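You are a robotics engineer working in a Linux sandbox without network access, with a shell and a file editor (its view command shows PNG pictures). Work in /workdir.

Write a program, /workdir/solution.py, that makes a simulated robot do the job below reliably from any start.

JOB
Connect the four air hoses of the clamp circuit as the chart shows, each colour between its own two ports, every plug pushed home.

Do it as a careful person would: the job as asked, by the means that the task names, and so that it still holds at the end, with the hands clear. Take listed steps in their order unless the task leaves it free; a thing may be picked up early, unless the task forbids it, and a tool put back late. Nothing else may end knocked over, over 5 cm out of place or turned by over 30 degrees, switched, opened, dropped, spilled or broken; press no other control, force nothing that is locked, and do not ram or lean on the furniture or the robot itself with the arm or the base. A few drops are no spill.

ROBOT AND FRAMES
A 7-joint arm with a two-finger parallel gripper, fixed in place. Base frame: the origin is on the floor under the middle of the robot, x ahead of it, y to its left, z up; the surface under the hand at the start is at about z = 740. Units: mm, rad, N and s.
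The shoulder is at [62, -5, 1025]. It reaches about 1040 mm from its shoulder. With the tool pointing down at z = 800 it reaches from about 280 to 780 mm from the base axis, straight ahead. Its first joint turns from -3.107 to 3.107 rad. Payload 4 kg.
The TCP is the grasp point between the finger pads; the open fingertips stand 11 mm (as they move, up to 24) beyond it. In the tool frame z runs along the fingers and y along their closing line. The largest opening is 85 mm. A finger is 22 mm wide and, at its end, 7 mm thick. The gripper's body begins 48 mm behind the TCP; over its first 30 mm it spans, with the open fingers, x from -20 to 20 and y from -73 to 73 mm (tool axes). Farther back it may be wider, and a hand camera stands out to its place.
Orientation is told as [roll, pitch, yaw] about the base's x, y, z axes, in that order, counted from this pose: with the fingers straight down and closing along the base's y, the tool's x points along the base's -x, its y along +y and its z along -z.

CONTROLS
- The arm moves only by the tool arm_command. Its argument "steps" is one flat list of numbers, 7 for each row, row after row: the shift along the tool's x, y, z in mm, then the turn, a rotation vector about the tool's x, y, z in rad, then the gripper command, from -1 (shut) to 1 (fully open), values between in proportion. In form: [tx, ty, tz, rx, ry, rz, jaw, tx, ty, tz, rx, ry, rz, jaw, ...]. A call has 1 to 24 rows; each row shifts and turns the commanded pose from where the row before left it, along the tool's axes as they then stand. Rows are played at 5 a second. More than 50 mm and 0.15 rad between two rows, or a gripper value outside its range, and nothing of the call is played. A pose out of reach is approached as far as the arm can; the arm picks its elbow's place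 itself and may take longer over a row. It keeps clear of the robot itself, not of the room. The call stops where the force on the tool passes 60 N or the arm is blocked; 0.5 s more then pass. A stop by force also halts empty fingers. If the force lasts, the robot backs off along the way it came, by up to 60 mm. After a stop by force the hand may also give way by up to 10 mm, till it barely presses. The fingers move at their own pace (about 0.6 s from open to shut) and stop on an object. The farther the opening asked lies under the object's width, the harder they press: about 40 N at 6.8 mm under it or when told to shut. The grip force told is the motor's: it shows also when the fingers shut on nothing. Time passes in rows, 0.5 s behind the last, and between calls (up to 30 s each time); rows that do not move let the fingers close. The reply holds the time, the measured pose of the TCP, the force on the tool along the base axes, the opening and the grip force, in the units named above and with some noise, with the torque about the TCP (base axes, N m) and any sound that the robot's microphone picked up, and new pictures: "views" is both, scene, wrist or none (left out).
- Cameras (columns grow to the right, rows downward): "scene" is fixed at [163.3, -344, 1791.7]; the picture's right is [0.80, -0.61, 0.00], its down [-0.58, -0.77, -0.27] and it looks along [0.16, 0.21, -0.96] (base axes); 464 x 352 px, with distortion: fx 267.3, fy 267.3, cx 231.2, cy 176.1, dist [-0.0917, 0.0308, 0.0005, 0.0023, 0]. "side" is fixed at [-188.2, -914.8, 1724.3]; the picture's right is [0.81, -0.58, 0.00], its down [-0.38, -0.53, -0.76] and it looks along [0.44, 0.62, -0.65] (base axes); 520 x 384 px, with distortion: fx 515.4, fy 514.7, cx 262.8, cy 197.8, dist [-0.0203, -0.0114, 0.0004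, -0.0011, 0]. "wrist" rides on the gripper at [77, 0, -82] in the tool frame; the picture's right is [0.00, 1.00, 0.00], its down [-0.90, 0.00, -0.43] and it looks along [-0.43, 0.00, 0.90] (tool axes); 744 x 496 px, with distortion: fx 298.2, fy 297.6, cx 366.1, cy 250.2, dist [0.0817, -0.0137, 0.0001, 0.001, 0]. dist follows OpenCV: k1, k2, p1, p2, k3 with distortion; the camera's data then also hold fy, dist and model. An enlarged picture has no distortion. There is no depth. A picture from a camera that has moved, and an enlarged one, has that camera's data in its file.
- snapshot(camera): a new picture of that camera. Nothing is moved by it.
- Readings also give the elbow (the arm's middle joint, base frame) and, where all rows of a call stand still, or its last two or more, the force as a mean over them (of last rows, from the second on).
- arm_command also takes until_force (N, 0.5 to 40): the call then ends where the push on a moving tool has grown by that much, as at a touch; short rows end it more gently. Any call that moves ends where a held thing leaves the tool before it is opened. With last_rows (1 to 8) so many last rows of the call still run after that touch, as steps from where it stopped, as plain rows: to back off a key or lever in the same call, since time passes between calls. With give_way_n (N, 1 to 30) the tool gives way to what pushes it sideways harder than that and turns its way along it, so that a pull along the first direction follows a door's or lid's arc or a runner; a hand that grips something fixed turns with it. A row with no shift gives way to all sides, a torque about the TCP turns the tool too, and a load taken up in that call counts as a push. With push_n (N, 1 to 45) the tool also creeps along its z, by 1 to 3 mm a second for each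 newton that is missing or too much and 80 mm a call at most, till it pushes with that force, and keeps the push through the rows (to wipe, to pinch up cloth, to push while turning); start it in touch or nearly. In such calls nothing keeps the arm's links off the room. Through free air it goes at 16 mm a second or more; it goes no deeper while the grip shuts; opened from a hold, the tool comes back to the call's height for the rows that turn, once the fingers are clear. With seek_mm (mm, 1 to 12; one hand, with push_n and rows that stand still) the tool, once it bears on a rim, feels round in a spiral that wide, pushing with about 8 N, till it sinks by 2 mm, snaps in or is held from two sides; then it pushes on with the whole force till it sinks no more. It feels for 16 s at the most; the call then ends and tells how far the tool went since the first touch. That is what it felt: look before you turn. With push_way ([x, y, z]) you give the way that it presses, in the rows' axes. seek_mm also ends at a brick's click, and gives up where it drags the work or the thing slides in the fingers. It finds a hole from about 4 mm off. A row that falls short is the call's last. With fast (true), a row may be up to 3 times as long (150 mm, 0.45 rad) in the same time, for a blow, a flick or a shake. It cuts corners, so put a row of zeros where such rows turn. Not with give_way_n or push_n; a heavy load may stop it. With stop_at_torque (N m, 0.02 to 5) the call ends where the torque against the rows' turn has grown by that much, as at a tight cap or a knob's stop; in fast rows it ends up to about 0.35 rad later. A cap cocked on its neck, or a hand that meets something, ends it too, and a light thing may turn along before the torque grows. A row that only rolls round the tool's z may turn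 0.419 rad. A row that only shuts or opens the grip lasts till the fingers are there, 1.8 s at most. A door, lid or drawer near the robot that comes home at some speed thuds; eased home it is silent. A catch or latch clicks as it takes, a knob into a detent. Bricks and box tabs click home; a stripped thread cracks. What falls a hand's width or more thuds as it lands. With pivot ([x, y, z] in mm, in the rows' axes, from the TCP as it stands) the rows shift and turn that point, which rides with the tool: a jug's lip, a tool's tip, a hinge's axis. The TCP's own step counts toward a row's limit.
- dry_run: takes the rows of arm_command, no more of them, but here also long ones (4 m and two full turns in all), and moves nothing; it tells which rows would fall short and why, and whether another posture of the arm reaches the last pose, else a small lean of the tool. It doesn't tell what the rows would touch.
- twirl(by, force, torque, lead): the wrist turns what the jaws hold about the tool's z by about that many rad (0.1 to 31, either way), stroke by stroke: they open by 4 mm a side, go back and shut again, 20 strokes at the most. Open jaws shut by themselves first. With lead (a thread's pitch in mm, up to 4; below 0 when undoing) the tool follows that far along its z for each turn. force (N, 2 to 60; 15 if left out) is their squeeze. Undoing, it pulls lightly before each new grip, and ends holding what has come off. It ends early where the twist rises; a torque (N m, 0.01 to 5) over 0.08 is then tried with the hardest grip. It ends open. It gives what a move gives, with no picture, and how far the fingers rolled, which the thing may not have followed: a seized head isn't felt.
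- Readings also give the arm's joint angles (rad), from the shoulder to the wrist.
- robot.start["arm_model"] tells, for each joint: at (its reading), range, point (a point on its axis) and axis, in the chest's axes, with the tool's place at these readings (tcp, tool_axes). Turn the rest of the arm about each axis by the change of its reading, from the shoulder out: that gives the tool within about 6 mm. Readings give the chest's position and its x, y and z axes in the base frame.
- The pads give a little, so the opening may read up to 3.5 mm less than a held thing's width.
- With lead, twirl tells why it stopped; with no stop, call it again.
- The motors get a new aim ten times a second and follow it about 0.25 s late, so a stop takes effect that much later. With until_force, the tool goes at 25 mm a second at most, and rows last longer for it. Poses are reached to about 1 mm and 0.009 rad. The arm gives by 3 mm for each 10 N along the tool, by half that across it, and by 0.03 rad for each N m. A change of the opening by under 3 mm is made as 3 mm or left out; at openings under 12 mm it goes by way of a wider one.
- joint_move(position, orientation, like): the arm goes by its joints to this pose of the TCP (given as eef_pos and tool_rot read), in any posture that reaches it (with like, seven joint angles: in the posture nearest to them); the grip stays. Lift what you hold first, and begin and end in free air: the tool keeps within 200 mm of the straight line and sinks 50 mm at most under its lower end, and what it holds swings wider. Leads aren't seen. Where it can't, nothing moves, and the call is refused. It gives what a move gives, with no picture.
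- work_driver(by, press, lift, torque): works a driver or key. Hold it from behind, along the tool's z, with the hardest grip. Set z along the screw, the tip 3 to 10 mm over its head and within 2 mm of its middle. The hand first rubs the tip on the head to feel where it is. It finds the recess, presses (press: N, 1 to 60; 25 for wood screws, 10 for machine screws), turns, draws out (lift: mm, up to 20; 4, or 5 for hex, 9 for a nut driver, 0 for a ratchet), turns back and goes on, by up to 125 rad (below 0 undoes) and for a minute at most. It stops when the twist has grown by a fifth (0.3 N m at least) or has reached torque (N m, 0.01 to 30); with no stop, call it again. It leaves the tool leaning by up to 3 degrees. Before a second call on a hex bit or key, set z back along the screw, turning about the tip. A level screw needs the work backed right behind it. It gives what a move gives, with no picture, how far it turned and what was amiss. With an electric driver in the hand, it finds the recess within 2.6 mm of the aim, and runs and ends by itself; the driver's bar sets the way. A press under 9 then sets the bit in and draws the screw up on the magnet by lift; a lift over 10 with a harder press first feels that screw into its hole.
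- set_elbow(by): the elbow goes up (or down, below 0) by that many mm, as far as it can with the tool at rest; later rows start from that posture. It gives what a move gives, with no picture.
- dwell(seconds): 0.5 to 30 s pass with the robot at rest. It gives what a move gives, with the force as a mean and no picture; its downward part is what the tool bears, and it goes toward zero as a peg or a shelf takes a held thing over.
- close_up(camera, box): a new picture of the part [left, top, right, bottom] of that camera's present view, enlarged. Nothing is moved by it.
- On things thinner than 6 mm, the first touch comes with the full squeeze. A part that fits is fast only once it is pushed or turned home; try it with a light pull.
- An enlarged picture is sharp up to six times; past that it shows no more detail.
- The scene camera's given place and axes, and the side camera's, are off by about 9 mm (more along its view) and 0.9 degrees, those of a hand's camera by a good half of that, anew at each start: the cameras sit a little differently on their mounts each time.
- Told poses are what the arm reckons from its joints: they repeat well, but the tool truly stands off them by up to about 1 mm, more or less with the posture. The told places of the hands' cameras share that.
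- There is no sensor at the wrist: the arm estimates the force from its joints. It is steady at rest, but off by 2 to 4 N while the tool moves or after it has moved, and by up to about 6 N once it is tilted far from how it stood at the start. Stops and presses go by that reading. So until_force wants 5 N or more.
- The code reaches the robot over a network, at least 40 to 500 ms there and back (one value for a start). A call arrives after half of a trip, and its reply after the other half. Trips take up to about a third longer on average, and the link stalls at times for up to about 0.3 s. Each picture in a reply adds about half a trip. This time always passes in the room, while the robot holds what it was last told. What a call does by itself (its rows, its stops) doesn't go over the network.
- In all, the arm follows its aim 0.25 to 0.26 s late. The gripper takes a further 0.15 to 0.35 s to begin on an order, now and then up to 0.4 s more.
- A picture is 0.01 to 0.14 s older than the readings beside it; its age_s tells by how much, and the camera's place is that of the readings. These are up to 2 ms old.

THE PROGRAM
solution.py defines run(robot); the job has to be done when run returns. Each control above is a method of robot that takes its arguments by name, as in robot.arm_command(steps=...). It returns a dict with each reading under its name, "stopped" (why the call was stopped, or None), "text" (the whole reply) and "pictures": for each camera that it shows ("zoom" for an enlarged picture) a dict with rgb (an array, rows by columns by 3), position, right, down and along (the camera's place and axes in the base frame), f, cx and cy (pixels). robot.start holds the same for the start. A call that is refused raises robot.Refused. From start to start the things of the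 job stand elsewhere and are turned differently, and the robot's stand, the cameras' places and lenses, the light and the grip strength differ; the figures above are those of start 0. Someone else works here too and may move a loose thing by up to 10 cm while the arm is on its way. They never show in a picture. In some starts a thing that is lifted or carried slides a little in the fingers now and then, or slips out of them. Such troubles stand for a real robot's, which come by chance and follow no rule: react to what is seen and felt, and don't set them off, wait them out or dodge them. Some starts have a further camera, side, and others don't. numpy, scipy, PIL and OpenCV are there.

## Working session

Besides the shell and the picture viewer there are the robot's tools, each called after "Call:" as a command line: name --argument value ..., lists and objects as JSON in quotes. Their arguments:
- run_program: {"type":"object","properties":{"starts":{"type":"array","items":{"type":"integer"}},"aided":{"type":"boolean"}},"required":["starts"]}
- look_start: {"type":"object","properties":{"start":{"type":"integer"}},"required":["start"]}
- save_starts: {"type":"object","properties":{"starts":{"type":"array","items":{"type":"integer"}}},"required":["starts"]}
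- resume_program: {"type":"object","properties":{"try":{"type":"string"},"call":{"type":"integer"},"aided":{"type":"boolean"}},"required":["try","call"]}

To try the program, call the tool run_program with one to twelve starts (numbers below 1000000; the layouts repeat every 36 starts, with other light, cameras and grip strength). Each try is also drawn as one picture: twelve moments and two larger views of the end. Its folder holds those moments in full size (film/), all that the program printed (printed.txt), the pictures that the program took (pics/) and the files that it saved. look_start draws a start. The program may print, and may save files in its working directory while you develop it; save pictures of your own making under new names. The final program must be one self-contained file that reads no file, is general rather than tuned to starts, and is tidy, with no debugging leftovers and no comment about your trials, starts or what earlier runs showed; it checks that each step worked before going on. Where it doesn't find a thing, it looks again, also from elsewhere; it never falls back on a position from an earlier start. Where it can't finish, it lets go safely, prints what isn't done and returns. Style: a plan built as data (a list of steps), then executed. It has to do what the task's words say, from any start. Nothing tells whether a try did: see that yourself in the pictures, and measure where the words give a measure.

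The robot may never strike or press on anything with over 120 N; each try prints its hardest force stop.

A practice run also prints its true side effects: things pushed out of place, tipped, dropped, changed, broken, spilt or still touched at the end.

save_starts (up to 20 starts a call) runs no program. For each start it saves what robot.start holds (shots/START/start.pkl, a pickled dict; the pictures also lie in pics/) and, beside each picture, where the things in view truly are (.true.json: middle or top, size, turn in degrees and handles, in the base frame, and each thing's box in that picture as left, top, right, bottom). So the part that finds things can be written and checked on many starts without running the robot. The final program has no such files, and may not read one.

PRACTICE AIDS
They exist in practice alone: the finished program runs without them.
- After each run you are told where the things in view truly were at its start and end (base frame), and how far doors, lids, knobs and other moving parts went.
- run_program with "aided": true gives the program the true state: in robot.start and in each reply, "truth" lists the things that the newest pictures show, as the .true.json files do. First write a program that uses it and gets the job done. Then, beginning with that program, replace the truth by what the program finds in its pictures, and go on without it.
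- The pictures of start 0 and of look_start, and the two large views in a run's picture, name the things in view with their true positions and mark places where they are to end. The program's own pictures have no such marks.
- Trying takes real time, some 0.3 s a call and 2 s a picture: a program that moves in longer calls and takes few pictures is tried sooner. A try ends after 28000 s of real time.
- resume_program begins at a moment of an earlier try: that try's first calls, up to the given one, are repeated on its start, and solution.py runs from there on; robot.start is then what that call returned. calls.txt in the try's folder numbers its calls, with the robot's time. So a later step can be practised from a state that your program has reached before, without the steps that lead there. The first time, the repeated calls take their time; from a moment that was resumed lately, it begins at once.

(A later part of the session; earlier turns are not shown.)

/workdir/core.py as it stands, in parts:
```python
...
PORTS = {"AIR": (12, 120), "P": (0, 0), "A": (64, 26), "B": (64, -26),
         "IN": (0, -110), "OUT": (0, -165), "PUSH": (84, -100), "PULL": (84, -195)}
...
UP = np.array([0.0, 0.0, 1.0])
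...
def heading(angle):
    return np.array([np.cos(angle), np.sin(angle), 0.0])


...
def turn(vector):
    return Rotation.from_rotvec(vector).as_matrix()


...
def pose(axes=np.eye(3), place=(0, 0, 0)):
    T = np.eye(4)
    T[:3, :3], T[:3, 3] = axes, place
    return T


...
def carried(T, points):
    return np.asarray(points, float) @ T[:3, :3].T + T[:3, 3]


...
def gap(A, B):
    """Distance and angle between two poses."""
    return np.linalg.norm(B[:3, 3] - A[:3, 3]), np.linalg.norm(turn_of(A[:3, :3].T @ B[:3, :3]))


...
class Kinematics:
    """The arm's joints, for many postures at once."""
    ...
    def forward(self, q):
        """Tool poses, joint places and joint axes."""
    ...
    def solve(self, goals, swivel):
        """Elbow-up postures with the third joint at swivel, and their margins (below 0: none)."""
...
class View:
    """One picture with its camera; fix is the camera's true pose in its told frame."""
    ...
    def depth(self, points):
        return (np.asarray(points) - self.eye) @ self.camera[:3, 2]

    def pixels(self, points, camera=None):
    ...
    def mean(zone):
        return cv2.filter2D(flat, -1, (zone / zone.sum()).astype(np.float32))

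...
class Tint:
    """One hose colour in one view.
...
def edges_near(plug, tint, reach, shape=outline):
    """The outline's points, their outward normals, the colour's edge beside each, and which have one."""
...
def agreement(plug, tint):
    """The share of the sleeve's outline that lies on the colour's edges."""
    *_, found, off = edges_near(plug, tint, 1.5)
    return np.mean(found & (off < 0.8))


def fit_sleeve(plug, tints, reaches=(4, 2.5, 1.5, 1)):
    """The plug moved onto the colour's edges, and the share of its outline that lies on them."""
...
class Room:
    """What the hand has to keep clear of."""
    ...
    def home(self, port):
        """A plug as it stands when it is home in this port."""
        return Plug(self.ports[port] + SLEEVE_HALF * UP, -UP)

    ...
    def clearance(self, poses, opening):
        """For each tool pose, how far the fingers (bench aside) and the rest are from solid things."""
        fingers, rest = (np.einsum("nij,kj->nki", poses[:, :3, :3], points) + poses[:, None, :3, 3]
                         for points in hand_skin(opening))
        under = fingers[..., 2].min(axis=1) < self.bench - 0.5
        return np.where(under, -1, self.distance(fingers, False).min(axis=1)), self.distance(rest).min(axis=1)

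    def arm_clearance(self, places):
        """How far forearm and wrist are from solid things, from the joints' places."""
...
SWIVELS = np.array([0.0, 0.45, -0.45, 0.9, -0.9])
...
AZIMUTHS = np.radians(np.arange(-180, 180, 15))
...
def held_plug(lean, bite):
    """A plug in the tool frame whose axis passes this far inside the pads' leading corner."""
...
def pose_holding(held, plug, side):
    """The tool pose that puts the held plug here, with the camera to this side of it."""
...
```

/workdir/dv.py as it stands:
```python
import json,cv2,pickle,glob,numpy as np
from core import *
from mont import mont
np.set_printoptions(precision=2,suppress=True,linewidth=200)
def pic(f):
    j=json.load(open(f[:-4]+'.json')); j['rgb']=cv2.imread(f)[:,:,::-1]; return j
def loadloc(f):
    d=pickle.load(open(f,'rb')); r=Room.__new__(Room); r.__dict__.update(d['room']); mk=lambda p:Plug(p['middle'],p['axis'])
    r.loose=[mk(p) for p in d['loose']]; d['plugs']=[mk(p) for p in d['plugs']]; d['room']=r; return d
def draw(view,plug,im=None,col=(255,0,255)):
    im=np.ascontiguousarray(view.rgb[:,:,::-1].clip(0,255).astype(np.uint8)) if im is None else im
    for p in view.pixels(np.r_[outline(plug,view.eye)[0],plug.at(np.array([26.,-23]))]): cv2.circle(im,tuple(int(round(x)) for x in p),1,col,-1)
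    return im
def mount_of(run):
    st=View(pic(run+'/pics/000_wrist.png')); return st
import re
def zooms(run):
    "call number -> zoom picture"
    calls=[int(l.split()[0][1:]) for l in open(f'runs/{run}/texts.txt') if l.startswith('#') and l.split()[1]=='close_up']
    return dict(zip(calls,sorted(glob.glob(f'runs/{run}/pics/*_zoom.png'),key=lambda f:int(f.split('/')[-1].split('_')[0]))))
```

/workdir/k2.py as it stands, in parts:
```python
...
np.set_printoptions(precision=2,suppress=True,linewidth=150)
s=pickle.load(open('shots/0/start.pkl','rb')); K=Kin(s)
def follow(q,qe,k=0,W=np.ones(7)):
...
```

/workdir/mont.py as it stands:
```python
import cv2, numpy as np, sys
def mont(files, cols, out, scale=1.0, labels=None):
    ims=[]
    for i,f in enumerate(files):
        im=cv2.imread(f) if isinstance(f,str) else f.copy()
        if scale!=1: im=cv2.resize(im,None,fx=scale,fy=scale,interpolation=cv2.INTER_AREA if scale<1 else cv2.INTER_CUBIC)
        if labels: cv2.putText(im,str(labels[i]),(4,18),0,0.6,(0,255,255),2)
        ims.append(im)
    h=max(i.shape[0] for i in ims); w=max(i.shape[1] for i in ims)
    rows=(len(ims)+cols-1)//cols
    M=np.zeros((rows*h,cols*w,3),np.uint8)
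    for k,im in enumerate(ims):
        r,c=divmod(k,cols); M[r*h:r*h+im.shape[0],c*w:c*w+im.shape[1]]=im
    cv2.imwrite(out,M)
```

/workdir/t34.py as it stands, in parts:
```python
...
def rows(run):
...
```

```bash
cd /workdir; cat src/c_plugs.py
```

```text
# ------------------------------------------------------------------ finding plugs and hoses
class Plug:
    """The middle of a plug's sleeve and the axis towards its stem."""

    def __init__(self, middle, axis):
        self.middle, self.axis = np.array(middle, float), unit(axis)

    def at(self, along):
        return self.middle + np.multiply.outer(along, self.axis)

    def moved(self, T):
        return Plug(carried(T, self.middle), T[:3, :3] @ self.axis)

    def off(self, other):
        return (np.linalg.norm(self.middle - other.middle),
                np.arccos(np.clip(self.axis @ other.axis, -1, 1)))


def corners(box):
    return np.array(list(itertools.product(*box)), float)


def ramp(values, low, high):
    return ((values - low) / (high - low)).clip(0, 1)


class Tint:
    """One hose colour in one view.

    share (0 to 1) says where it is, body also where other hoses cross it, and strength marks its edges."""

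    def __init__(self, view, colour, board):
        self.view = view
        rgb = balanced(view.rgb)
        hue, saturation, value = cv2.split(cv2.cvtColor(cv2.GaussianBlur(rgb, (0, 0), 0.6), cv2.COLOR_RGB2HSV))
        off = (hue - HUES[colour] + 180) % 360 - 180
        if colour == "yellow":
            share = ramp(off, -8, -4) * ramp(off, 22, 14) * ramp(saturation, 0.35, 0.6)
            alike, strict = BRASS_PARTS, ramp(off + 25 * (saturation - 0.72), -3.5, -0.5)
        else:
            share = ramp(np.abs(off), 22, 12) * ramp(saturation, 0.25, 0.5)
            alike, strict = [SUPPLY] * (colour == "blue"), ramp(off + 25 * (saturation - 0.66), -3.5, -0.5)
        doubtful = np.zeros(hue.shape, np.uint8)
        for box in alike:
            points = carried(board, corners(box))
            if view.depth(points).max() > 10:
                cv2.fillConvexPoly(doubtful, cv2.convexHull(view.pixels(points).round().astype(np.int32)), 1)
        doubtful = cv2.dilate(doubtful, np.ones((5, 5), np.uint8)) > 0
        gate = np.where(doubtful, strict, 1) * ramp(value, 14, 30)
        self.share = (share * gate).astype(np.float32)
        other = cv2.dilate(((saturation > 0.4) & (np.abs(off) > 30)).astype(np.uint8), np.ones((5, 5)))
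        self.body = np.maximum(self.share, other * cv2.morphologyEx(self.share, cv2.MORPH_CLOSE, np.ones((13, 13))))
        pure = cv2.cvtColor(np.float32([[[HUES[colour], 1, 1]]]), cv2.COLOR_HSV2RGB)[0, 0]
        near = cv2.dilate(self.share, np.ones((5, 5), np.uint8))
        self.strength = ((rgb @ unit(pure - pure.mean())).clip(0) * np.where(doubtful, strict, near)).astype(np.float32)

    def ridge(self):
        """Pixels along the middle of the coloured lines."""
        thickness = cv2.distanceTransform((self.share > 0.5).astype(np.uint8), cv2.DIST_L2, cv2.DIST_MASK_PRECISE)
        rows, columns = np.nonzero((thickness >= cv2.dilate(thickness, np.ones((3, 3))) - 0.5) & (thickness > 0))
        return np.c_[columns, rows][::1 + len(rows) // 1500]

    def blobs(self, z):
        """The middles of patches that are as thick as a sleeve at about this height."""
        view = self.view
        solid = cv2.morphologyEx((self.body > 0.5).astype(np.uint8), cv2.MORPH_CLOSE, np.ones((2, 2), np.uint8))
        solid = np.roll(solid, (-1, -1), axis=(0, 1))
        thickness = cv2.distanceTransform(solid, cv2.DIST_L2, cv2.DIST_MASK_PRECISE)
        rows, columns = np.nonzero(thickness > 1.5)
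        depth = view.depth(view.at_height(np.c_[columns, rows], z))
        core = np.zeros(solid.shape, bool)
        core[rows, columns] = (depth > 0) & (thickness[rows, columns] * depth / view.f[0] > 4.2)
        labels, count = ndimage.label(ndimage.binary_dilation(core, iterations=2))
        return np.array(ndimage.center_of_mass(core, labels, range(1, count + 1))).reshape(-1, 2)[:, ::-1]


def outline(plug, eye):
    """Points on the sleeve's outline as seen from the eye, and points a little outside them."""
    to_eye = eye - plug.middle
    height = to_eye @ plug.axis
    front = across(plug.axis, unit(to_eye))
    side = np.cross(plug.axis, front)
    edge = np.arccos(min(1.0, SLEEVE_RADIUS / max(to_eye @ front, 1e-6)))
    points, outwards = [], []
    for sign in (1, -1):
        spoke = np.cos(edge) * front + sign * np.sin(edge) * side
        points.append(plug.at(np.linspace(-11, 11, 12)) + SLEEVE_RADIUS * spoke)
        outwards.append(np.tile(spoke, (12, 1)))
        angles = np.linspace(-1.15, 1.15, 11)[:, None] + np.pi * (sign * height > SLEEVE_HALF)
        spokes = np.cos(angles) * front + np.sin(angles) * side
        rim = plug.at(sign * (SLEEVE_HALF - 0.15)) + (SLEEVE_RADIUS - 0.45) * spokes
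        normal = unit(np.cross(np.cross(plug.axis, spokes), rim - eye))
        points.append(rim)
        outwards.append(normal * np.sign(np.sum(normal * (rim - plug.middle), axis=1))[:, None])
    return np.concatenate(points), np.concatenate(outwards)


def end_arcs(plug, eye):
    """Three arcs where the colour ends (at the stem, before and behind the ferrule) and their outward directions."""
    front = across(plug.axis, unit(eye - plug.middle))
    side = np.cross(plug.axis, front)
    height = (eye - plug.middle) @ plug.axis
    points = []
    for along, outer, inner, y in ((SLEEVE_HALF, SHOULDER_RADIUS, STEM_RADIUS, [-5, -4.2, -2, -1, 0, 1, 2, 4.2, 5]),
                                   (-SLEEVE_HALF, SHOULDER_RADIUS, FERRULE_RADIUS, np.linspace(-4, 4, 9)),
                                   (FERRULE_END, NECK_RADIUS, HOSE_RADIUS, np.linspace(-0.8, 0.8, 9))):
        y = np.array(y)[:, None]
        near = np.sqrt(outer ** 2 - y * y)
        if (height - along) * along > 0:
            near = np.where(np.abs(y) < inner, np.sqrt(np.abs(inner ** 2 - y * y)), -near)
        points.append(plug.at(along) + y * side + near * front)
    return np.concatenate(points), np.repeat([plug.axis, -plug.axis, plug.axis], 9, axis=0)


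def edges_near(plug, tint, reach, shape=outline):
    """The outline's points, their outward normals, the colour's edge beside each, and which have one."""
    view = tint.view
    points, outwards = shape(plug, view.eye)
    pixels = view.pixels(points)
    normals = unit(view.pixels(points + outwards) - pixels)
    scale = view.f[0] / max(view.depth(plug.middle), 20.0)
    width = max(1.0, 0.2 * scale)
    steps = np.arange(-max(reach * scale, 2.0), max(reach * scale, 2.0) + 0.1, width / 4)
    line = pixels[:, None] + steps[:, None] * normals[:, None]
    inner, outer = (sample(tint.strength, line + s * width * normals[:, None]) for s in (-1, 1))
    inside, outside = (sample(tint.share, line + s * 2 * width * normals[:, None]) for s in (-1, 1))
    drop = (inner - outer).clip(0) * (inside > 0.5) * (outside < 0.6)
    weight = (drop - 0.7 * drop.max(axis=1, keepdims=True)).clip(0)
    weight *= np.abs(steps - steps[drop.argmax(axis=1)][:, None]) < 1.5 * width
    offset = weight @ steps / weight.sum(axis=1).clip(1e-6)
    found = (drop.max(axis=1) > 3) & view.shows(pixels)
    return points, normals, pixels + offset[:, None] * normals, found, np.abs(offset) / scale


def agreement(plug, tint):
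    """The share of the sleeve's outline that lies on the colour's edges."""
    *_, found, off = edges_near(plug, tint, 1.5)
    return np.mean(found & (off < 0.8))


def fit_sleeve(plug, tints, reaches=(4, 2.5, 1.5, 1)):
    """The plug moved onto the colour's edges, and the share of its outline that lies on them."""
    for reach in reaches:
        seen = [(tint.view, *edges_near(plug, tint, reach)[:4]) for tint in tints]
        if sum(found.sum() for *_, found in seen) < 8:
            return plug, 0.0
        first = across(plug.axis)
        tilts = np.stack([first, np.cross(plug.axis, first)])

        def change(x, plug=plug, tilts=tilts):
            R = turn(x[3:] @ tilts / 13)
            return pose(R, plug.middle + x[:3] - R @ plug.middle)

        def misses(x, plug=plug, seen=seen):
            T = change(x)
            parts = [np.sum((view.pixels(carried(T, points[found])) - edge[found]) * normals[found], axis=1)
                     * view.depth(plug.middle) / view.f[0] for view, points, normals, edge, found in seen]
            return np.concatenate(parts + [x * 0.02])

        plug = plug.moved(change(least_squares(misses, np.zeros(5), loss="cauchy", f_scale=0.15 * reach,
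                                               diff_step=1e-4, max_nfev=12).x))
    return plug, np.mean(sorted(agreement(plug, tint) for tint in tints)[-2:])


def best_axis(middle, tints):
    """The direction in which a sleeve about this middle best matches the coloured patches."""
    k = np.arange(300) + 0.5
    z = k / len(k)
    axes = np.c_[np.sqrt(1 - z * z) * np.cos(2.4 * k), np.sqrt(1 - z * z) * np.sin(2.4 * k), z]
    score = np.zeros(len(axes))
    for tint in tints:
        sight = unit(middle - tint.view.eye)
        plane = np.stack([across(sight), np.cross(sight, across(sight))])
        offsets = level_grid(np.zeros(3), 16, 1.0).reshape(-1, 3)[:, :2] @ plane
        cosine = np.abs(axes @ sight)[:, None]
        side = unit(np.cross(axes, sight))
        room = SLEEVE_RADIUS ** 2 - (side @ offsets.T) ** 2
        length = SLEEVE_HALF * np.sqrt(1 - cosine ** 2) + cosine * np.sqrt(room.clip(0))
        inside = (room > 0) & (np.abs(np.cross(side, sight) @ offsets.T) < length)
        score += inside @ (sample(tint.body, tint.view.pixels(middle + offsets)) - 0.5)
    return axes[score.argmax()]


def hose_behind(plug, tints):
    """How much more hose shows behind the plug than before it, from -1 to 1."""
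    along = np.linspace(26, 36, 6)
    votes = []
    for tint in tints:
        side = unit(np.cross(plug.axis, tint.view.eye - plug.middle))
        spread = np.multiply.outer(np.outer(1 + 0.25 * (along - 26), np.linspace(-1, 1, 7)), side)
        ends = [tint.view.pixels(plug.at(sign * along)[:, None] + spread) for sign in (-1, 1)]
        behind, before = (sample(tint.share, end).max(axis=1).mean() for end in ends)
        votes.append(behind - before)
    return np.mean(votes)


def crossing(eyes, rays):
    """The point nearest to these rays and how far it is from them."""
    squares = np.eye(3) - rays[:, :, None] * rays[:, None, :]
    point = np.linalg.solve(squares.sum(axis=0) + 1e-9 * np.eye(3), np.einsum("nij,nj->i", squares, eyes))
    return point, np.linalg.norm(np.einsum("nij,nj->ni", squares, point - eyes), axis=1).max()


def find_plugs(tints, board):
    """The plugs of one colour that at least two views agree on, best first."""
    bench = board[2, 3]
    rays = [tint.view.rays(tint.blobs(bench + 10)) for tint in tints]
    guesses = []
    for i, j in itertools.combinations(range(len(tints)), 2):
        for a, b in itertools.product(rays[i], rays[j]):
            point, miss = crossing(np.array([tints[i].view.eye, tints[j].view.eye]), np.array([a, b]))
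            x, y, z = carried(inverse(board), point)
            on_chart = x > CHART_FOOT[0] and CHART_SPAN[0] < y < CHART_SPAN[1]
            if miss < 4 and a @ b < 0.985 and -2 < z < 150 and not on_chart:
                guesses.append((miss, point))
    plugs, tried = [], []
    for _, point in sorted(guesses, key=lambda guess: guess[0])[:24]:
        if any(np.linalg.norm(point - other) < 4 for other in tried):
            continue
        tried.append(point)
        plug, quality = fit_sleeve(Plug(point, best_axis(point, tints)), tints)
        behind = hose_behind(plug, tints)
        if quality > 0.5 and plug.middle[2] > bench + 4:
            plug = Plug(plug.middle, plug.axis * (1 if behind >= 0 else -1))
            plug.quality, plug.sureness = quality, abs(behind)
            plugs.append(plug)
    kept = []
    for plug in sorted(plugs, key=lambda plug: -plug.quality):
        if all(plug.off(other)[0] > 13 for other in kept):
            kept.append(plug)
    return kept


def thinned(points):
    """One of the points for each cube of 4 mm."""
    return points[np.unique(np.round(points / 4), axis=0, return_index=True)[1]]


def hose_points(tints, board):
    """Points that show the colour in all of the views."""
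    shares = [(tint.view, cv2.GaussianBlur(tint.share, (0, 0), 1.5)) for tint in tints]
    clouds = [np.zeros((0, 3))]
    for tint in tints:
        if len(pixels := tint.ridge()):
            low, high = (tint.view.at_height(pixels, board[2, 3] + z) for z in (-5, 165))
            points = np.linspace(low, high, 170, axis=1)
            votes = np.min([sample(share, view.pixels(points)) for view, share in shares], axis=0)
            votes = ndimage.gaussian_filter1d(votes, 2, axis=1, mode="constant") * np.linspace(1, 0.9, 170)
            clouds.append(points[np.arange(len(points)), votes.argmax(axis=1)][votes.max(axis=1) > 0.35])
    return thinned(np.concatenate(clouds))


def stretches(cloud):
    """The middles and directions of the places where the points lie in a line."""
    found = []
    for point in cloud:
        near = cloud[np.linalg.norm(cloud - point, axis=1) < 14]
        middle = near.mean(axis=0)
        if len(near) > 4 and all(np.linalg.norm(middle - other) > 12 for other, _ in found):
            _, spread, axes = np.linalg.svd(near - middle)
            if spread[1] < 0.25 * spread[0]:
                found.append((middle, axes[0]))
    return found


def measure_held(held, tool, tint):
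    """The gripped plug in the tool frame from the ends of its sleeve, or None if they are not seen."""
    view, expected = tint.view, held.moved(tool)
    inward = np.cross([0, 1, 0], held.axis)
    spread = np.array([3.0, 1.0, 0.1])            # how far it may have slid along and across, and turned
    _, normals, edges, found, _ = edges_near(expected, tint, 7, end_arcs)
    usable = found.reshape(3, -1).sum(axis=1) >= 4
    if usable[0]:                                 # colour beside the front edge is a hose that crosses it
        steps = np.array([[[aside, -back] for back in range(4)] for aside in (-9.5, 9.5)])
        ways = np.array([normals[4, ::-1] * [-1, 1], normals[4]]) * view.f[0] / view.depth(expected.middle)
        usable[0] = sample(tint.share, np.median(edges[:9][found[:9]], axis=0) + steps @ ways).max() < 0.5

    def slid(x):
        return Plug(held.middle + x[0] * held.axis + x[1] * inward, held.axis + x[2] * inward)

    def offsets(x, which):
        points = end_arcs(slid(x).moved(tool), view.eye)[0]
        return (np.sum((view.pixels(points) - edges) * normals, axis=1) * view.depth(points) / view.f[0])[which]

    def misses(x, which):
        off = offsets(x, which) / 0.15
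        return np.r_[np.sign(off) * np.sqrt(2 * np.log1p(off * off / 2)), x / spread]

    best, least = None, 30.0
    for arcs in np.array([[1, 1, 1], [0, 1, 1], [1, 1, 0], [0, 1, 0]], bool):
        if usable[arcs].all():
            guess = [np.median(offsets(np.zeros(3), found & np.repeat([False, True, False], 9))), 0, 0]
            fit = least_squares(misses, guess, x_scale=spread, args=(found & np.repeat(arcs, 9),))
            cost = np.sum(fit.fun[-3:] ** 2) + 3 * np.median(fit.fun[:-3] ** 2) * arcs.sum() + 9 * np.sum(~arcs)
            if cost < least:
                best, least = slid(fit.x), cost
    return best


def height_over(home, tints):
    """How far a plug stands above its home, from the top of its sleeve; None if it is not there."""
    heights, covers = [], []
    for tint in tints:
        view = tint.view
        front = across(home.axis, unit(view.eye - home.middle))
        flank = home.at(np.linspace(-10, 6, 9))[:, None] + np.outer(np.arange(-5, 6), np.cross(home.axis, front))
        covers.append(sample(tint.share, view.pixels(flank + 5 * front)).mean())
        points, _, edges, found, _ = (part[9:18] for part in edges_near(home.moved(pose(place=3 * UP)), tint, 5, end_arcs))
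        if found.sum() > 4 and unit(view.eye - home.middle)[2] < 0.87:
            pixels = view.pixels(points)
            up = view.pixels(points + UP) - pixels
            heights.append(3 + np.median((np.sum((edges - pixels) * up, axis=1) / np.sum(up * up, axis=1))[found]))
    return np.quantile(heights or [0.0], 0.5, method="lower") if np.mean(sorted(covers)[-2:]) > 0.5 else None


def read_legend(view, board):
    """The colour of each line of the chart's legend, or None if the view does not show all four clearly."""
    slope = np.subtract(CHART_TOP, CHART_FOOT)
    plane = np.array([[0, 1, 0], unit([slope[0], 0, slope[1]])])
    patch, slips = (level_grid(np.zeros(3), half, 3.0)[..., :2].reshape(-1, 2) for half in (3, 21))
    places = np.array(list(LEGEND.values()))[:, None, None] + (slips[:, None] + patch * [4, 1]) @ plane
    pixels = view.pixels(carried(board, places))
    shares = {colour: sample(Tint(view, colour, board).share, pixels).mean(axis=-1) for colour in HUES}
    score, colours = max((np.min([shares[colour][line] for line, colour in enumerate(colours)], axis=0).max(), colours)
                         for colours in itertools.permutations(HUES))
    return dict(zip(LEGEND, colours)) if score > 0.6 else None
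```

```bash
cd /workdir; cat > t35.py <<'EOF'
from dv import *
st=pickle.load(open('shots/0/start.pkl','rb')); K=Kinematics(st)
print('az    ',''.join('%-6d'%a for a in range(-180,180,45*2)).replace(' ',' '))
for x,y,yaw in ((388,-100,0),(388,0,0),(438,50,0),(488,-100,0),(488,50,0),(380,-380,-45)):
    board=pose(turn(np.radians(yaw)*UP),[x,y,740]); ports={n:carried(board,[*p,58]) for n,p in PORTS.items()}
    room=Room(board,ports,K.points[1]); print(x,y,yaw)
    for port in PORTS:
        s=''
        for a in AZIMUTHS:
            best=0
            for lean in (35,45):
                T=pose_holding(held_plug(lean,7),room.home(port),heading(a+np.radians(yaw)))[None]
                f,r=room.clearance(T,25.)
                if r[0]<5: continue
                for sw in SWIVELS:
                    q,m=K.solve(T,sw)
                    if m[0]>0.08 and room.arm_clearance(K.forward(q)[1])[0]>8: best=max(best,2 if m[0]>0.25 else 1)
            s+='.o#'[best]
        print('  %-4s'%port,s)
EOF
python3 t35.py; python3 - <<'EOF'
import glob,re
for run in sorted(glob.glob('/workdir/runs/01[5-9]*')+glob.glob('/workdir/runs/020*')):
    last=None;port=None
    for l in open(run+'/log.txt'):
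        if re.match(r'  plan |#\d+ \S+ (inspect|locate)',l):
            if last and 'False' in last and float(last.split('depth')[1].split()[0])>4: print(run[-11:],port,last.strip())
            last=None
            if l.startswith('  plan'): port=l.split()[1:4]
        if ' press ' in l: last=l
EOF
```

```text
az     -180  -90   0     90    
388 -100 0
  AIR  ....o################o..
  P    ...o###############o....
  A    ..o#################oo..
  B    .oo#################o...
  IN   .o#################o....
  OUT  o##################o....
  PUSH o####################ooo
  PULL ########oooo############
388 0 0
  AIR  .....o################o.
  P    ....o###############o...
  A    ...o#################o..
  B    ...o#################o..
  IN   ..o################o....
  OUT  ..o################o....
  PUSH .oo##################o..
  PULL o####################ooo
438 50 0
  AIR  o...o##################o
  P    ....o################oo.
  A    oooo###################o
  B    .oo###################oo
  IN   ..oo################o...
  OUT  ..o#################o...
  PUSH oo####################oo
  PULL o##########o##########oo
488 -100 0
  AIR  ..o###################oo
  P    .o###################oo.
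  A    o#########ooo##########o
  B    ##########ooo###########
  IN   o####################ooo
  OUT  #########ooo############
  PUSH ########o....o##########
  PULL #######.......##########
488 50 0
  AIR  oooo####################
  P    ..oo##################oo
  A    oo##########ooo#########
  B    oo#########ooo##########
  IN   .oo##################oo.
  OUT  oo###################oo.
  PUSH ##########oooo##########
  PULL #########o...o##########
380 -380 -45
  AIR  ###########oooo#########
  P    o##########ooo#########o
  A    #########o.....o########
  B    #########......#########
  IN   #########oo.oo##########
  OUT  ########o....o##########
  PUSH ########.......o########
  PULL ######o........o########
019_start12 ['P', 'az', '30'] #296 662s  press False depth 13.1 peak 49
019_start12 ['A', 'az', '0'] #718 1749s  press False depth 13.7 peak 48
/019_start2 ['A', 'az', '60'] #581 1301s  press False depth 15.6 peak 29
020_start11 ['PULL', 'az', '30'] #410 832s  press False depth 13.2 peak 49
/020_start3 ['AIR', 'az', '-120'] #603 1292s  press False depth 13.0 peak 50
/020_start5 ['B', 'az', '-60'] #424 1032s  press False depth 11.0 peak 50
/020_start5 ['A', 'az', '0'] #612 1486s  press False depth 10.7 peak 52
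/020_start7 ['PULL', 'az', '165'] #1034 2560s  press False depth 14.7 peak 53
/020_start7 ['PULL', 'az', '60'] #2607 6207s  press False depth 16.8 peak 0
```

```bash
cd /workdir; python3 -c "
from dv import *
ims=[];lab=[]
for run in ('020_start8','020_start9','020_start11','019_start0','018_start6','018_start18'):
    z=zooms(run); ks=sorted(z)
    for k in (ks[-3],ks[-1]): ims.append(z[k]); lab.append(run+' %d'%k)
mont(ims,4,'v/a.png',0.6,lab)"; for r in 020_start8 020_start9 020_start11 019_start0 018_start6 018_start18; do echo $r $(grep -E "^  plan [A-Z]+ az" runs/$r/log.txt | awk '{print $2,$4}'); done
```

```text
020_start8 OUT 105 PUSH -120 PUSH -90 AIR -135 P 135 PULL 165 B -135 IN -180 A 75
020_start9 OUT 45 PUSH -90 AIR -135 P -30 PULL 180 B -75 IN 105 A 60
020_start11 OUT 90 PUSH -75 PUSH -165 AIR 60 P -120 B -135 PULL 30 IN 180 A 75
019_start0 OUT 60 PUSH -75 AIR -105 P -75 PULL 165 B 75 A 75 IN 105
018_start6 OUT 90 PUSH -45 AIR 150 P -120 PULL -180 B 75 A 75 IN 15 IN -90
018_start18 OUT 75 PUSH -75 AIR -105 P -30 PULL 180 B 75 IN 75 A 90
```

View /workdir/v/a.png

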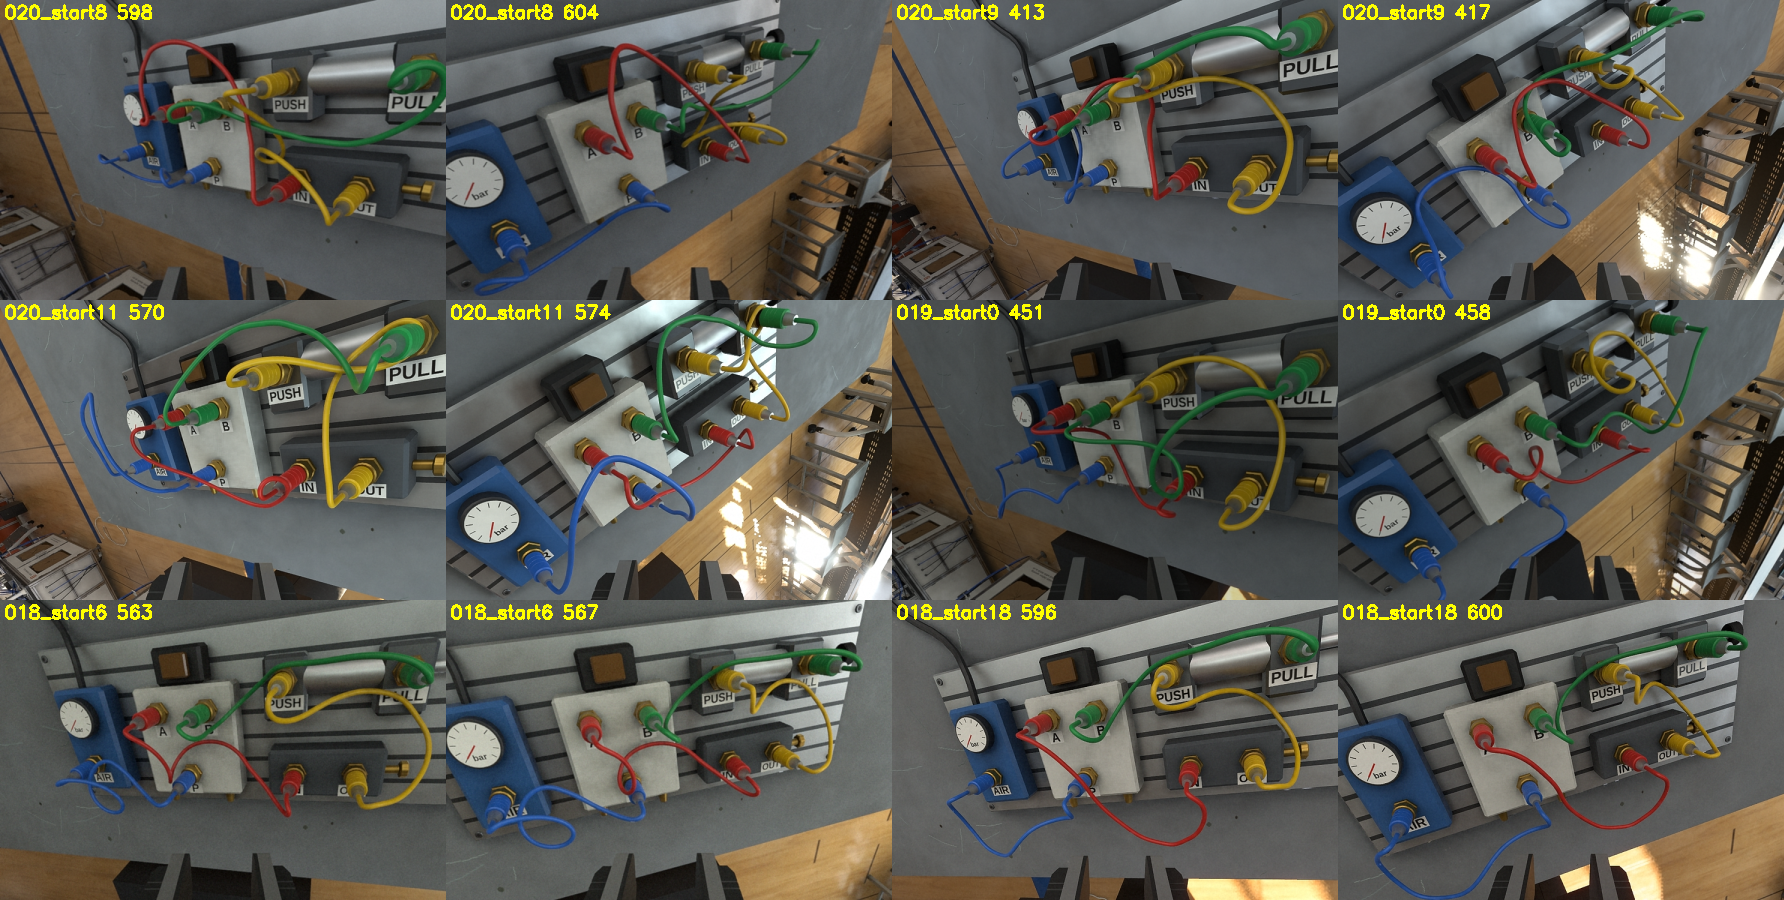

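```bash
cd /workdir; cat > t36.py <<'EOF'
from t34 import *
import collections
tot=collections.Counter()
for run in sys.argv[1:]:
    R=rows(run); prev=None; out=[]
    for k in sorted(R):
        r=R[k]
        if 'T' not in r: continue
        if r['kind']=='joint_move' and prev is not None:
            far,ang=gap(prev['T'],r['T']); lo=min(prev['T'][2,3],r['T'][2,3])-740
            tot['near' if far<20 and ang<.2 else 'far']+=1
            if (far>20 or ang>.2) and lo<190: out.append('%d:%.0fmm/%.1f z%.0f>%.0f'%(k,far,ang,prev['T'][2,3]-740,r['T'][2,3]-740))
        prev=r
    print(run,out)
print(tot)
EOF
python3 t36.py 020_start{8,9,11,5} 019_start0 018_start6
python3 -c "
from dv import *
ims=[];lab=[]
for run,cs in (('020_start3',(74,)),('020_start4',(91,)),('020_start11',(68,498)),('020_start8',(95,)),('020_start7',(180,419,464))):
    z=zooms(run)
    for c in cs: ims.append(z[c]); lab.append(run[4:]+' %d'%c)
mont(ims,4,'v/a.png',0.6,lab)"; grep -B2 "TROUBLE in pick the plug is not seen" runs/020_start{11,8}/log.txt | cut -c1-170
```

```text
020_start8 ['8:158mm/1.5 z153>153', '274:96mm/0.9 z175>201', '538:100mm/1.3 z213>168']
020_start9 ['67:60mm/1.1 z215>168']
020_start11 []
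020_start5 ['67:72mm/0.8 z214>169']
019_start0 ['284:54mm/0.9 z207>167']
018_start6 ['77:59mm/0.6 z214>170', '414:61mm/2.6 z216>166']
Counter({'near': 102, 'far': 27})
runs/020_start11/log.txt-#64 151s locate yellow ['[ -82.3 -292.5    7.5] h-157 t0 err [-0.6 -0.4 -1. ] tilt 81'] others 0
runs/020_start11/log.txt-  plan PUSH az -75 from [ -82.3 -292.5    7.5] h-157 t0  lean 35 cost 0.3 spot None
runs/020_start11/log.txt:   #68 TROUBLE in pick the plug is not seen where it was
--
runs/020_start11/log.txt-#493 1030s locate red ['[-65.7  19.1  25.3] h9 t57 err [ 6.2  2.9 15.1] tilt 66'] others 0
runs/020_start11/log.txt-  plan SHIFT from [-65.7  19.1  25.3] h9 t57  lean 110 cost 0.9 spot [-105.  -240.     7.5] h-120 t0
runs/020_start11/log.txt:   #498 TROUBLE in pick the plug is not seen where it was
--
runs/020_start8/log.txt-#91 221s locate yellow ['[  12.2 -322.9    7.5] h-119 t0 err [-0.5 -0.5 -0.3] tilt 86'] others 1
runs/020_start8/log.txt-  plan PUSH az -120 from [  12.2 -322.9    7.5] h-119 t0  lean 55 cost 0.8 spot None
runs/020_start8/log.txt:   #95 TROUBLE in pick the plug is not seen where it was
```

View /workdir/v/a.png

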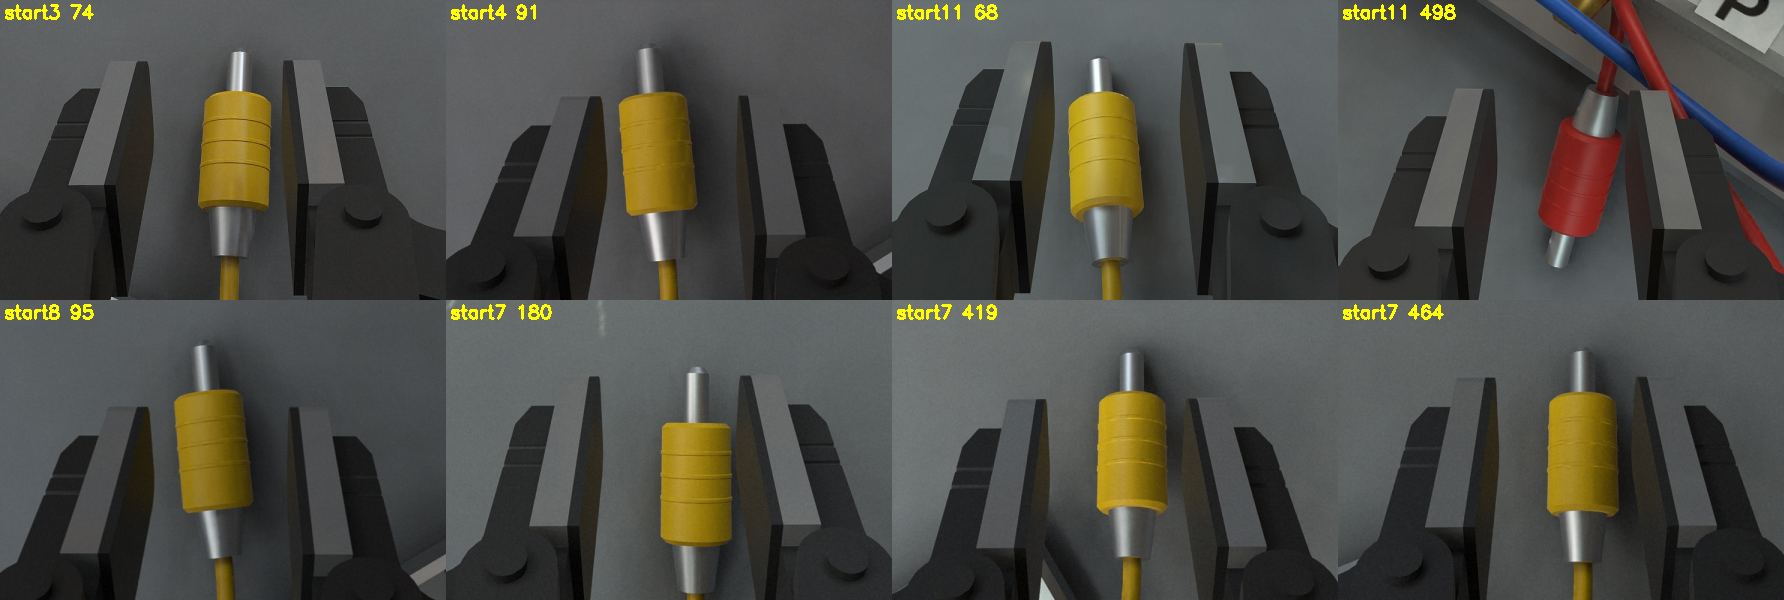

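```bash
cd /workdir; cat > t37.py <<'EOF'
from dv import *
import sys
for run in sys.argv[1:]:
    z=zooms(run); log=open(f'runs/{run}/log.txt').read().split('\n'); locs=sorted(int(f[-7:-4]) if f[-8]=='c' else int(f[-8:-4]) for f in glob.glob(f'runs/{run}/loc*.pkl'))
    for i,l in enumerate(log):
        m=re.match(r'#(\d+) \S+ locate (\w+)',l)
        if not m or not log[i+1].startswith('  plan') or 'stub' in log[i+1]: continue
        c=int(m[1]); d=loadloc(f'runs/{run}/loc{c:03d}.pkl'); room=d['room']
        ks=sorted(z); before=[k for k in ks if k<=c][-3:]; h=[k for k in ks if k>c][0]
        if h-c>8: continue
        T=lambda k:Tint(View(pic(z[k]),d['fix']),m[2],room.board)
        frm=np.array([float(x) for x in re.search(r'from \[([^\]]*)\]',log[i+1])[1].split()])
        p=min(d['plugs'],key=lambda p:np.linalg.norm(p.middle-carried(room.board,frm)))
        close=T(h); a,_=fit_sleeve(p,[*map(T,before),close,close],(3,1.5,1)); b,_=fit_sleeve(p,[close],(5,3,1.5,1))
        tl=lambda q:round(np.degrees(np.arcsin(q.axis[2])))
        print(run[4:],c,m[2][0],'tilt',tl(p),'joint %.2f'%agreement(a,close),(a.middle-p.middle).round(1),tl(a),'single %.2f'%agreement(b,close),(b.middle-p.middle).round(1),tl(b),'FAILED' if 'not seen' in log[i+2] else '')
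EOF
python3 t37.py 020_start{3,11,8} | sed 's/  */ /g; s/\[ /[/g'
```

```text
start3 26 y tilt 0 joint 0.80 [-0. 0. -0.4] 0 single 0.74 [-1.8 -3.3 10. ] -3 
start3 71 y tilt -13 joint 0.24 [-0.2 -0.2 -0.2] -8 single 0.70 [-2.6 -1.1 8.9] 10 FAILED
start3 82 y tilt -10 joint 0.74 [-0.1 -0.1 0.4] -7 single 0.76 [-1.2 0.8 10.5] -12 
start3 127 b tilt 0 joint 0.89 [0.8 0. 0. ] -2 single 0.93 [2.7 4. 8.5] 15 
start3 148 b tilt 0 joint 0.57 [-0.2 0.3 -0.6] -1 single 0.76 [-4. -0.9 9.3] -3 
start3 188 b tilt -20 joint 0.72 [-0. -0.1 -0.6] -17 single 0.76 [0. -2.5 10.6] 29 
start3 233 g tilt 0 joint 0.80 [-0. 0. 0.6] -2 single 0.76 [-0.3 3.5 9.8] 43 
start3 275 g tilt -12 joint 0.78 [-0.1 0.2 0.7] -18 single 0.76 [4.8 0.5 8.8] -8 
start3 296 g tilt 0 joint 0.74 [-0.1 0.2 -0.1] 0 single 0.76 [-2.3 1.5 10.2] -3 
start3 339 r tilt 0 joint 0.59 [-0.1 0.1 -0.9] 2 single 0.76 [1.4 3.6 9. ] -3 
start3 385 r tilt 0 joint 0.70 [0.1 0.2 0.5] -1 single 0.76 [2.8 0.2 11. ] -9 
start3 459 b tilt -31 joint 0.76 [0.1 0. 0. ] -31 single 0.76 [1.4 1.1 7.3] -32 
start3 523 b tilt -4 joint 0.74 [-0. 0.1 -0.2] -2 single 0.76 [-0.3 2.1 9.2] -11 
start11 24 y tilt 0 joint 1.00 [0.1 -0.4 0.4] -1 single 0.76 [0.4 -2.2 9.3] -3 
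start11 64 y tilt 0 joint 0.13 [0. -0. 1.1] -6 single 0.76 [4.4 -1.2 10. ] -12 FAILED
start11 78 y tilt 0 joint 0.78 [0.2 -0.1 1.2] -7 single 0.76 [0.5 0.7 10.5] -13 
start11 146 b tilt 0 joint 0.89 [0.4 -0. -0.5] 1 single 0.93 [2.5 3.9 7.4] 14 
start11 168 b tilt 0 joint 0.83 [-0.1 -0. 0.2] -3 single 0.76 [-3.3 0.2 9.5] -4 
start11 207 b tilt -26 joint 0.74 [0.1 0.1 -0.1] -22 single 0.76 [-1.3 0.2 9.6] -29 
start11 250 g tilt 0 joint 0.74 [-0.1 0.1 -0.3] -3 single 0.76 [-0. 2. 8.5] -3 
start11 291 g tilt -11 joint 0.76 [0.2 0. 0.4] -9 single 0.76 [-0.1 -0.6 9.2] -13 
start11 428 r tilt 0 joint 0.63 [-0.1 -0. -1. ] 2 single 0.76 [-1. 3.3 8.8] -3 
start11 467 r tilt -12 joint 0.78 [0. -0.4 1.4] -16 single 0.93 [-4.6 -1.4 7.3] 0 
start11 493 r tilt 57 joint 0.04 [-0.1 0. -4. ] 53 single 0.83 [-5. -5.8 -5.8] 56 FAILED
start11 506 r tilt -22 joint 0.74 [-0. 0.2 -0.3] -19 single 0.76 [-1.5 2.9 9.3] -23 
start8 28 y tilt 0 joint 0.76 [0. -0. 0.1] -3 single 0.91 [3. 3.2 7.8] 14 
start8 50 y tilt 0 joint 0.96 [0. -0.1 0.4] 8 single 0.76 [-3.1 0.6 9. ] -3 
start8 91 y tilt 0 joint 0.04 [-0.1 -0.2 1.1] 0 single 0.76 [0. -2.2 10.8] -9 FAILED
start8 105 y tilt -10 joint 0.74 [-0.2 -0.1 0. ] -9 single 0.76 [0.1 -0.2 7.7] -12 
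start8 149 b tilt 0 joint 0.89 [0.2 -0. 0.1] -2 single 0.89 [2.6 6. 6.3] 6 
start8 172 b tilt 7 joint 0.83 [-0.4 -0.2 -0.5] -1 single 0.72 [-3.8 0.3 6.9] 43 
start8 213 b tilt 0 joint 0.74 [0. 0.4 0.1] -2 single 0.76 [0.8 -1.4 10.4] -8 
start8 258 g tilt 0 joint 0.89 [-0.1 -0. 0.1] -1 single 0.91 [-3.7 -2. 7.1] 13 
start8 280 g tilt 0 joint 0.70 [0.1 0.2 -0.1] 0 single 0.89 [-3.9 -1.1 6.9] 12 
start8 302 g tilt -8 joint 0.78 [-0. -0.4 -0.1] 0 single 0.76 [0.2 1.7 9.1] -6 
start8 344 g tilt 0 joint 0.76 [0. -0. 0.1] -3 single 0.76 [1. 2.1 7.4] -7 
start8 388 r tilt 0 joint 0.74 [0. -0.1 0.2] -2 single 0.76 [0.8 1.3 9.4] -2 
start8 430 r tilt -14 joint 0.91 [-0. 0. 0.] -14 single 0.93 [-5.5 1.5 6.4] 0 
start8 452 r tilt 7 joint 0.91 [-0.2 0.2 0. ] 0 single 0.91 [-3.4 -0.3 7.1] 14 
start8 473 r tilt 0 joint 0.85 [-0. 0.1 -0.5] -2 single 0.93 [-4.7 2. 8.1] 14 
start8 494 r tilt 4 joint 0.80 [-0. -0.1 -0.3] 1 single 0.91 [-5.8 -3.6 6.6] 8 
start8 537 r tilt 0 joint 0.74 [-0.1 0.1 0.4] 3 single 0.76 [-2.2 0.1 9.8] -4 
```

```bash
cd /workdir; cat > t38.py <<'EOF'
from dv import *
import sys
def signed(p,t):
    pts,n,edge,found,_=edges_near(p,t,1.5); v=t.view
    off=np.sum((edge-v.pixels(pts))*n,axis=1)*v.depth(pts)/v.f[0]; off[~found]=np.nan
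    with np.errstate(all='ignore'):
        import warnings; warnings.simplefilter('ignore')
        return np.array([np.nanmedian(off[s]) for s in (slice(0,12),slice(23,35),slice(12,23),slice(35,46))])
A=[];Bv=[]
for run in sys.argv[1:]:
    z=zooms(run); log=open(f'runs/{run}/log.txt').read().split('\n')
    for i,l in enumerate(log):
        m=re.match(r'#(\d+) \S+ locate (\w+)',l)
        if not m or not log[i+1].startswith('  plan') or 'stub' in log[i+1] or 'not seen' in log[i+2]: continue
        c=int(m[1]); d=loadloc(f'runs/{run}/loc{c:03d}.pkl'); room=d['room']
        ks=sorted(z); before=[k for k in ks if k<=c][-3:]; h=[k for k in ks if k>c][0]
        if h-c>8: continue
        T=lambda k:Tint(View(pic(z[k]),d['fix']),m[2],room.board)
        frm=np.array([float(x) for x in re.search(r'from \[([^\]]*)\]',log[i+1])[1].split()])
        p=min(d['plugs'],key=lambda p:np.linalg.norm(p.middle-carried(room.board,frm)))
        close=T(h); far=[*map(T,before)]; a,_=fit_sleeve(p,[*far,close,close],(3,1.5,1))
        s=signed(a,close); f=np.mean([signed(a,t) for t in far],axis=0)
        A.append([s[:2].mean(),s[2:].mean(),f[:2].mean(),f[2:].mean(),close.view.depth(a.middle),close.view.f[0]])
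A=np.array(A); print(np.nanmedian(A,axis=0),np.nanstd(A,axis=0))
EOF
python3 t38.py 020_start3; python3 t38.py 020_start11;  python3 t38.py 020_start8
```

```text
[   0.49   -0.26    0.42   -0.07  162.68 1162.4 ] [ 0.04  0.26  0.07  0.14  2.26 15.43]
[   0.49   -0.04    0.43   -0.19  152.57 1095.1 ] [ 0.02  0.15  0.07  0.1   3.77 25.61]
[   0.46   -0.01    0.35   -0.41  152.3  1090.75] [ 0.04  0.18  0.06  0.18  3.41 25.74]
```

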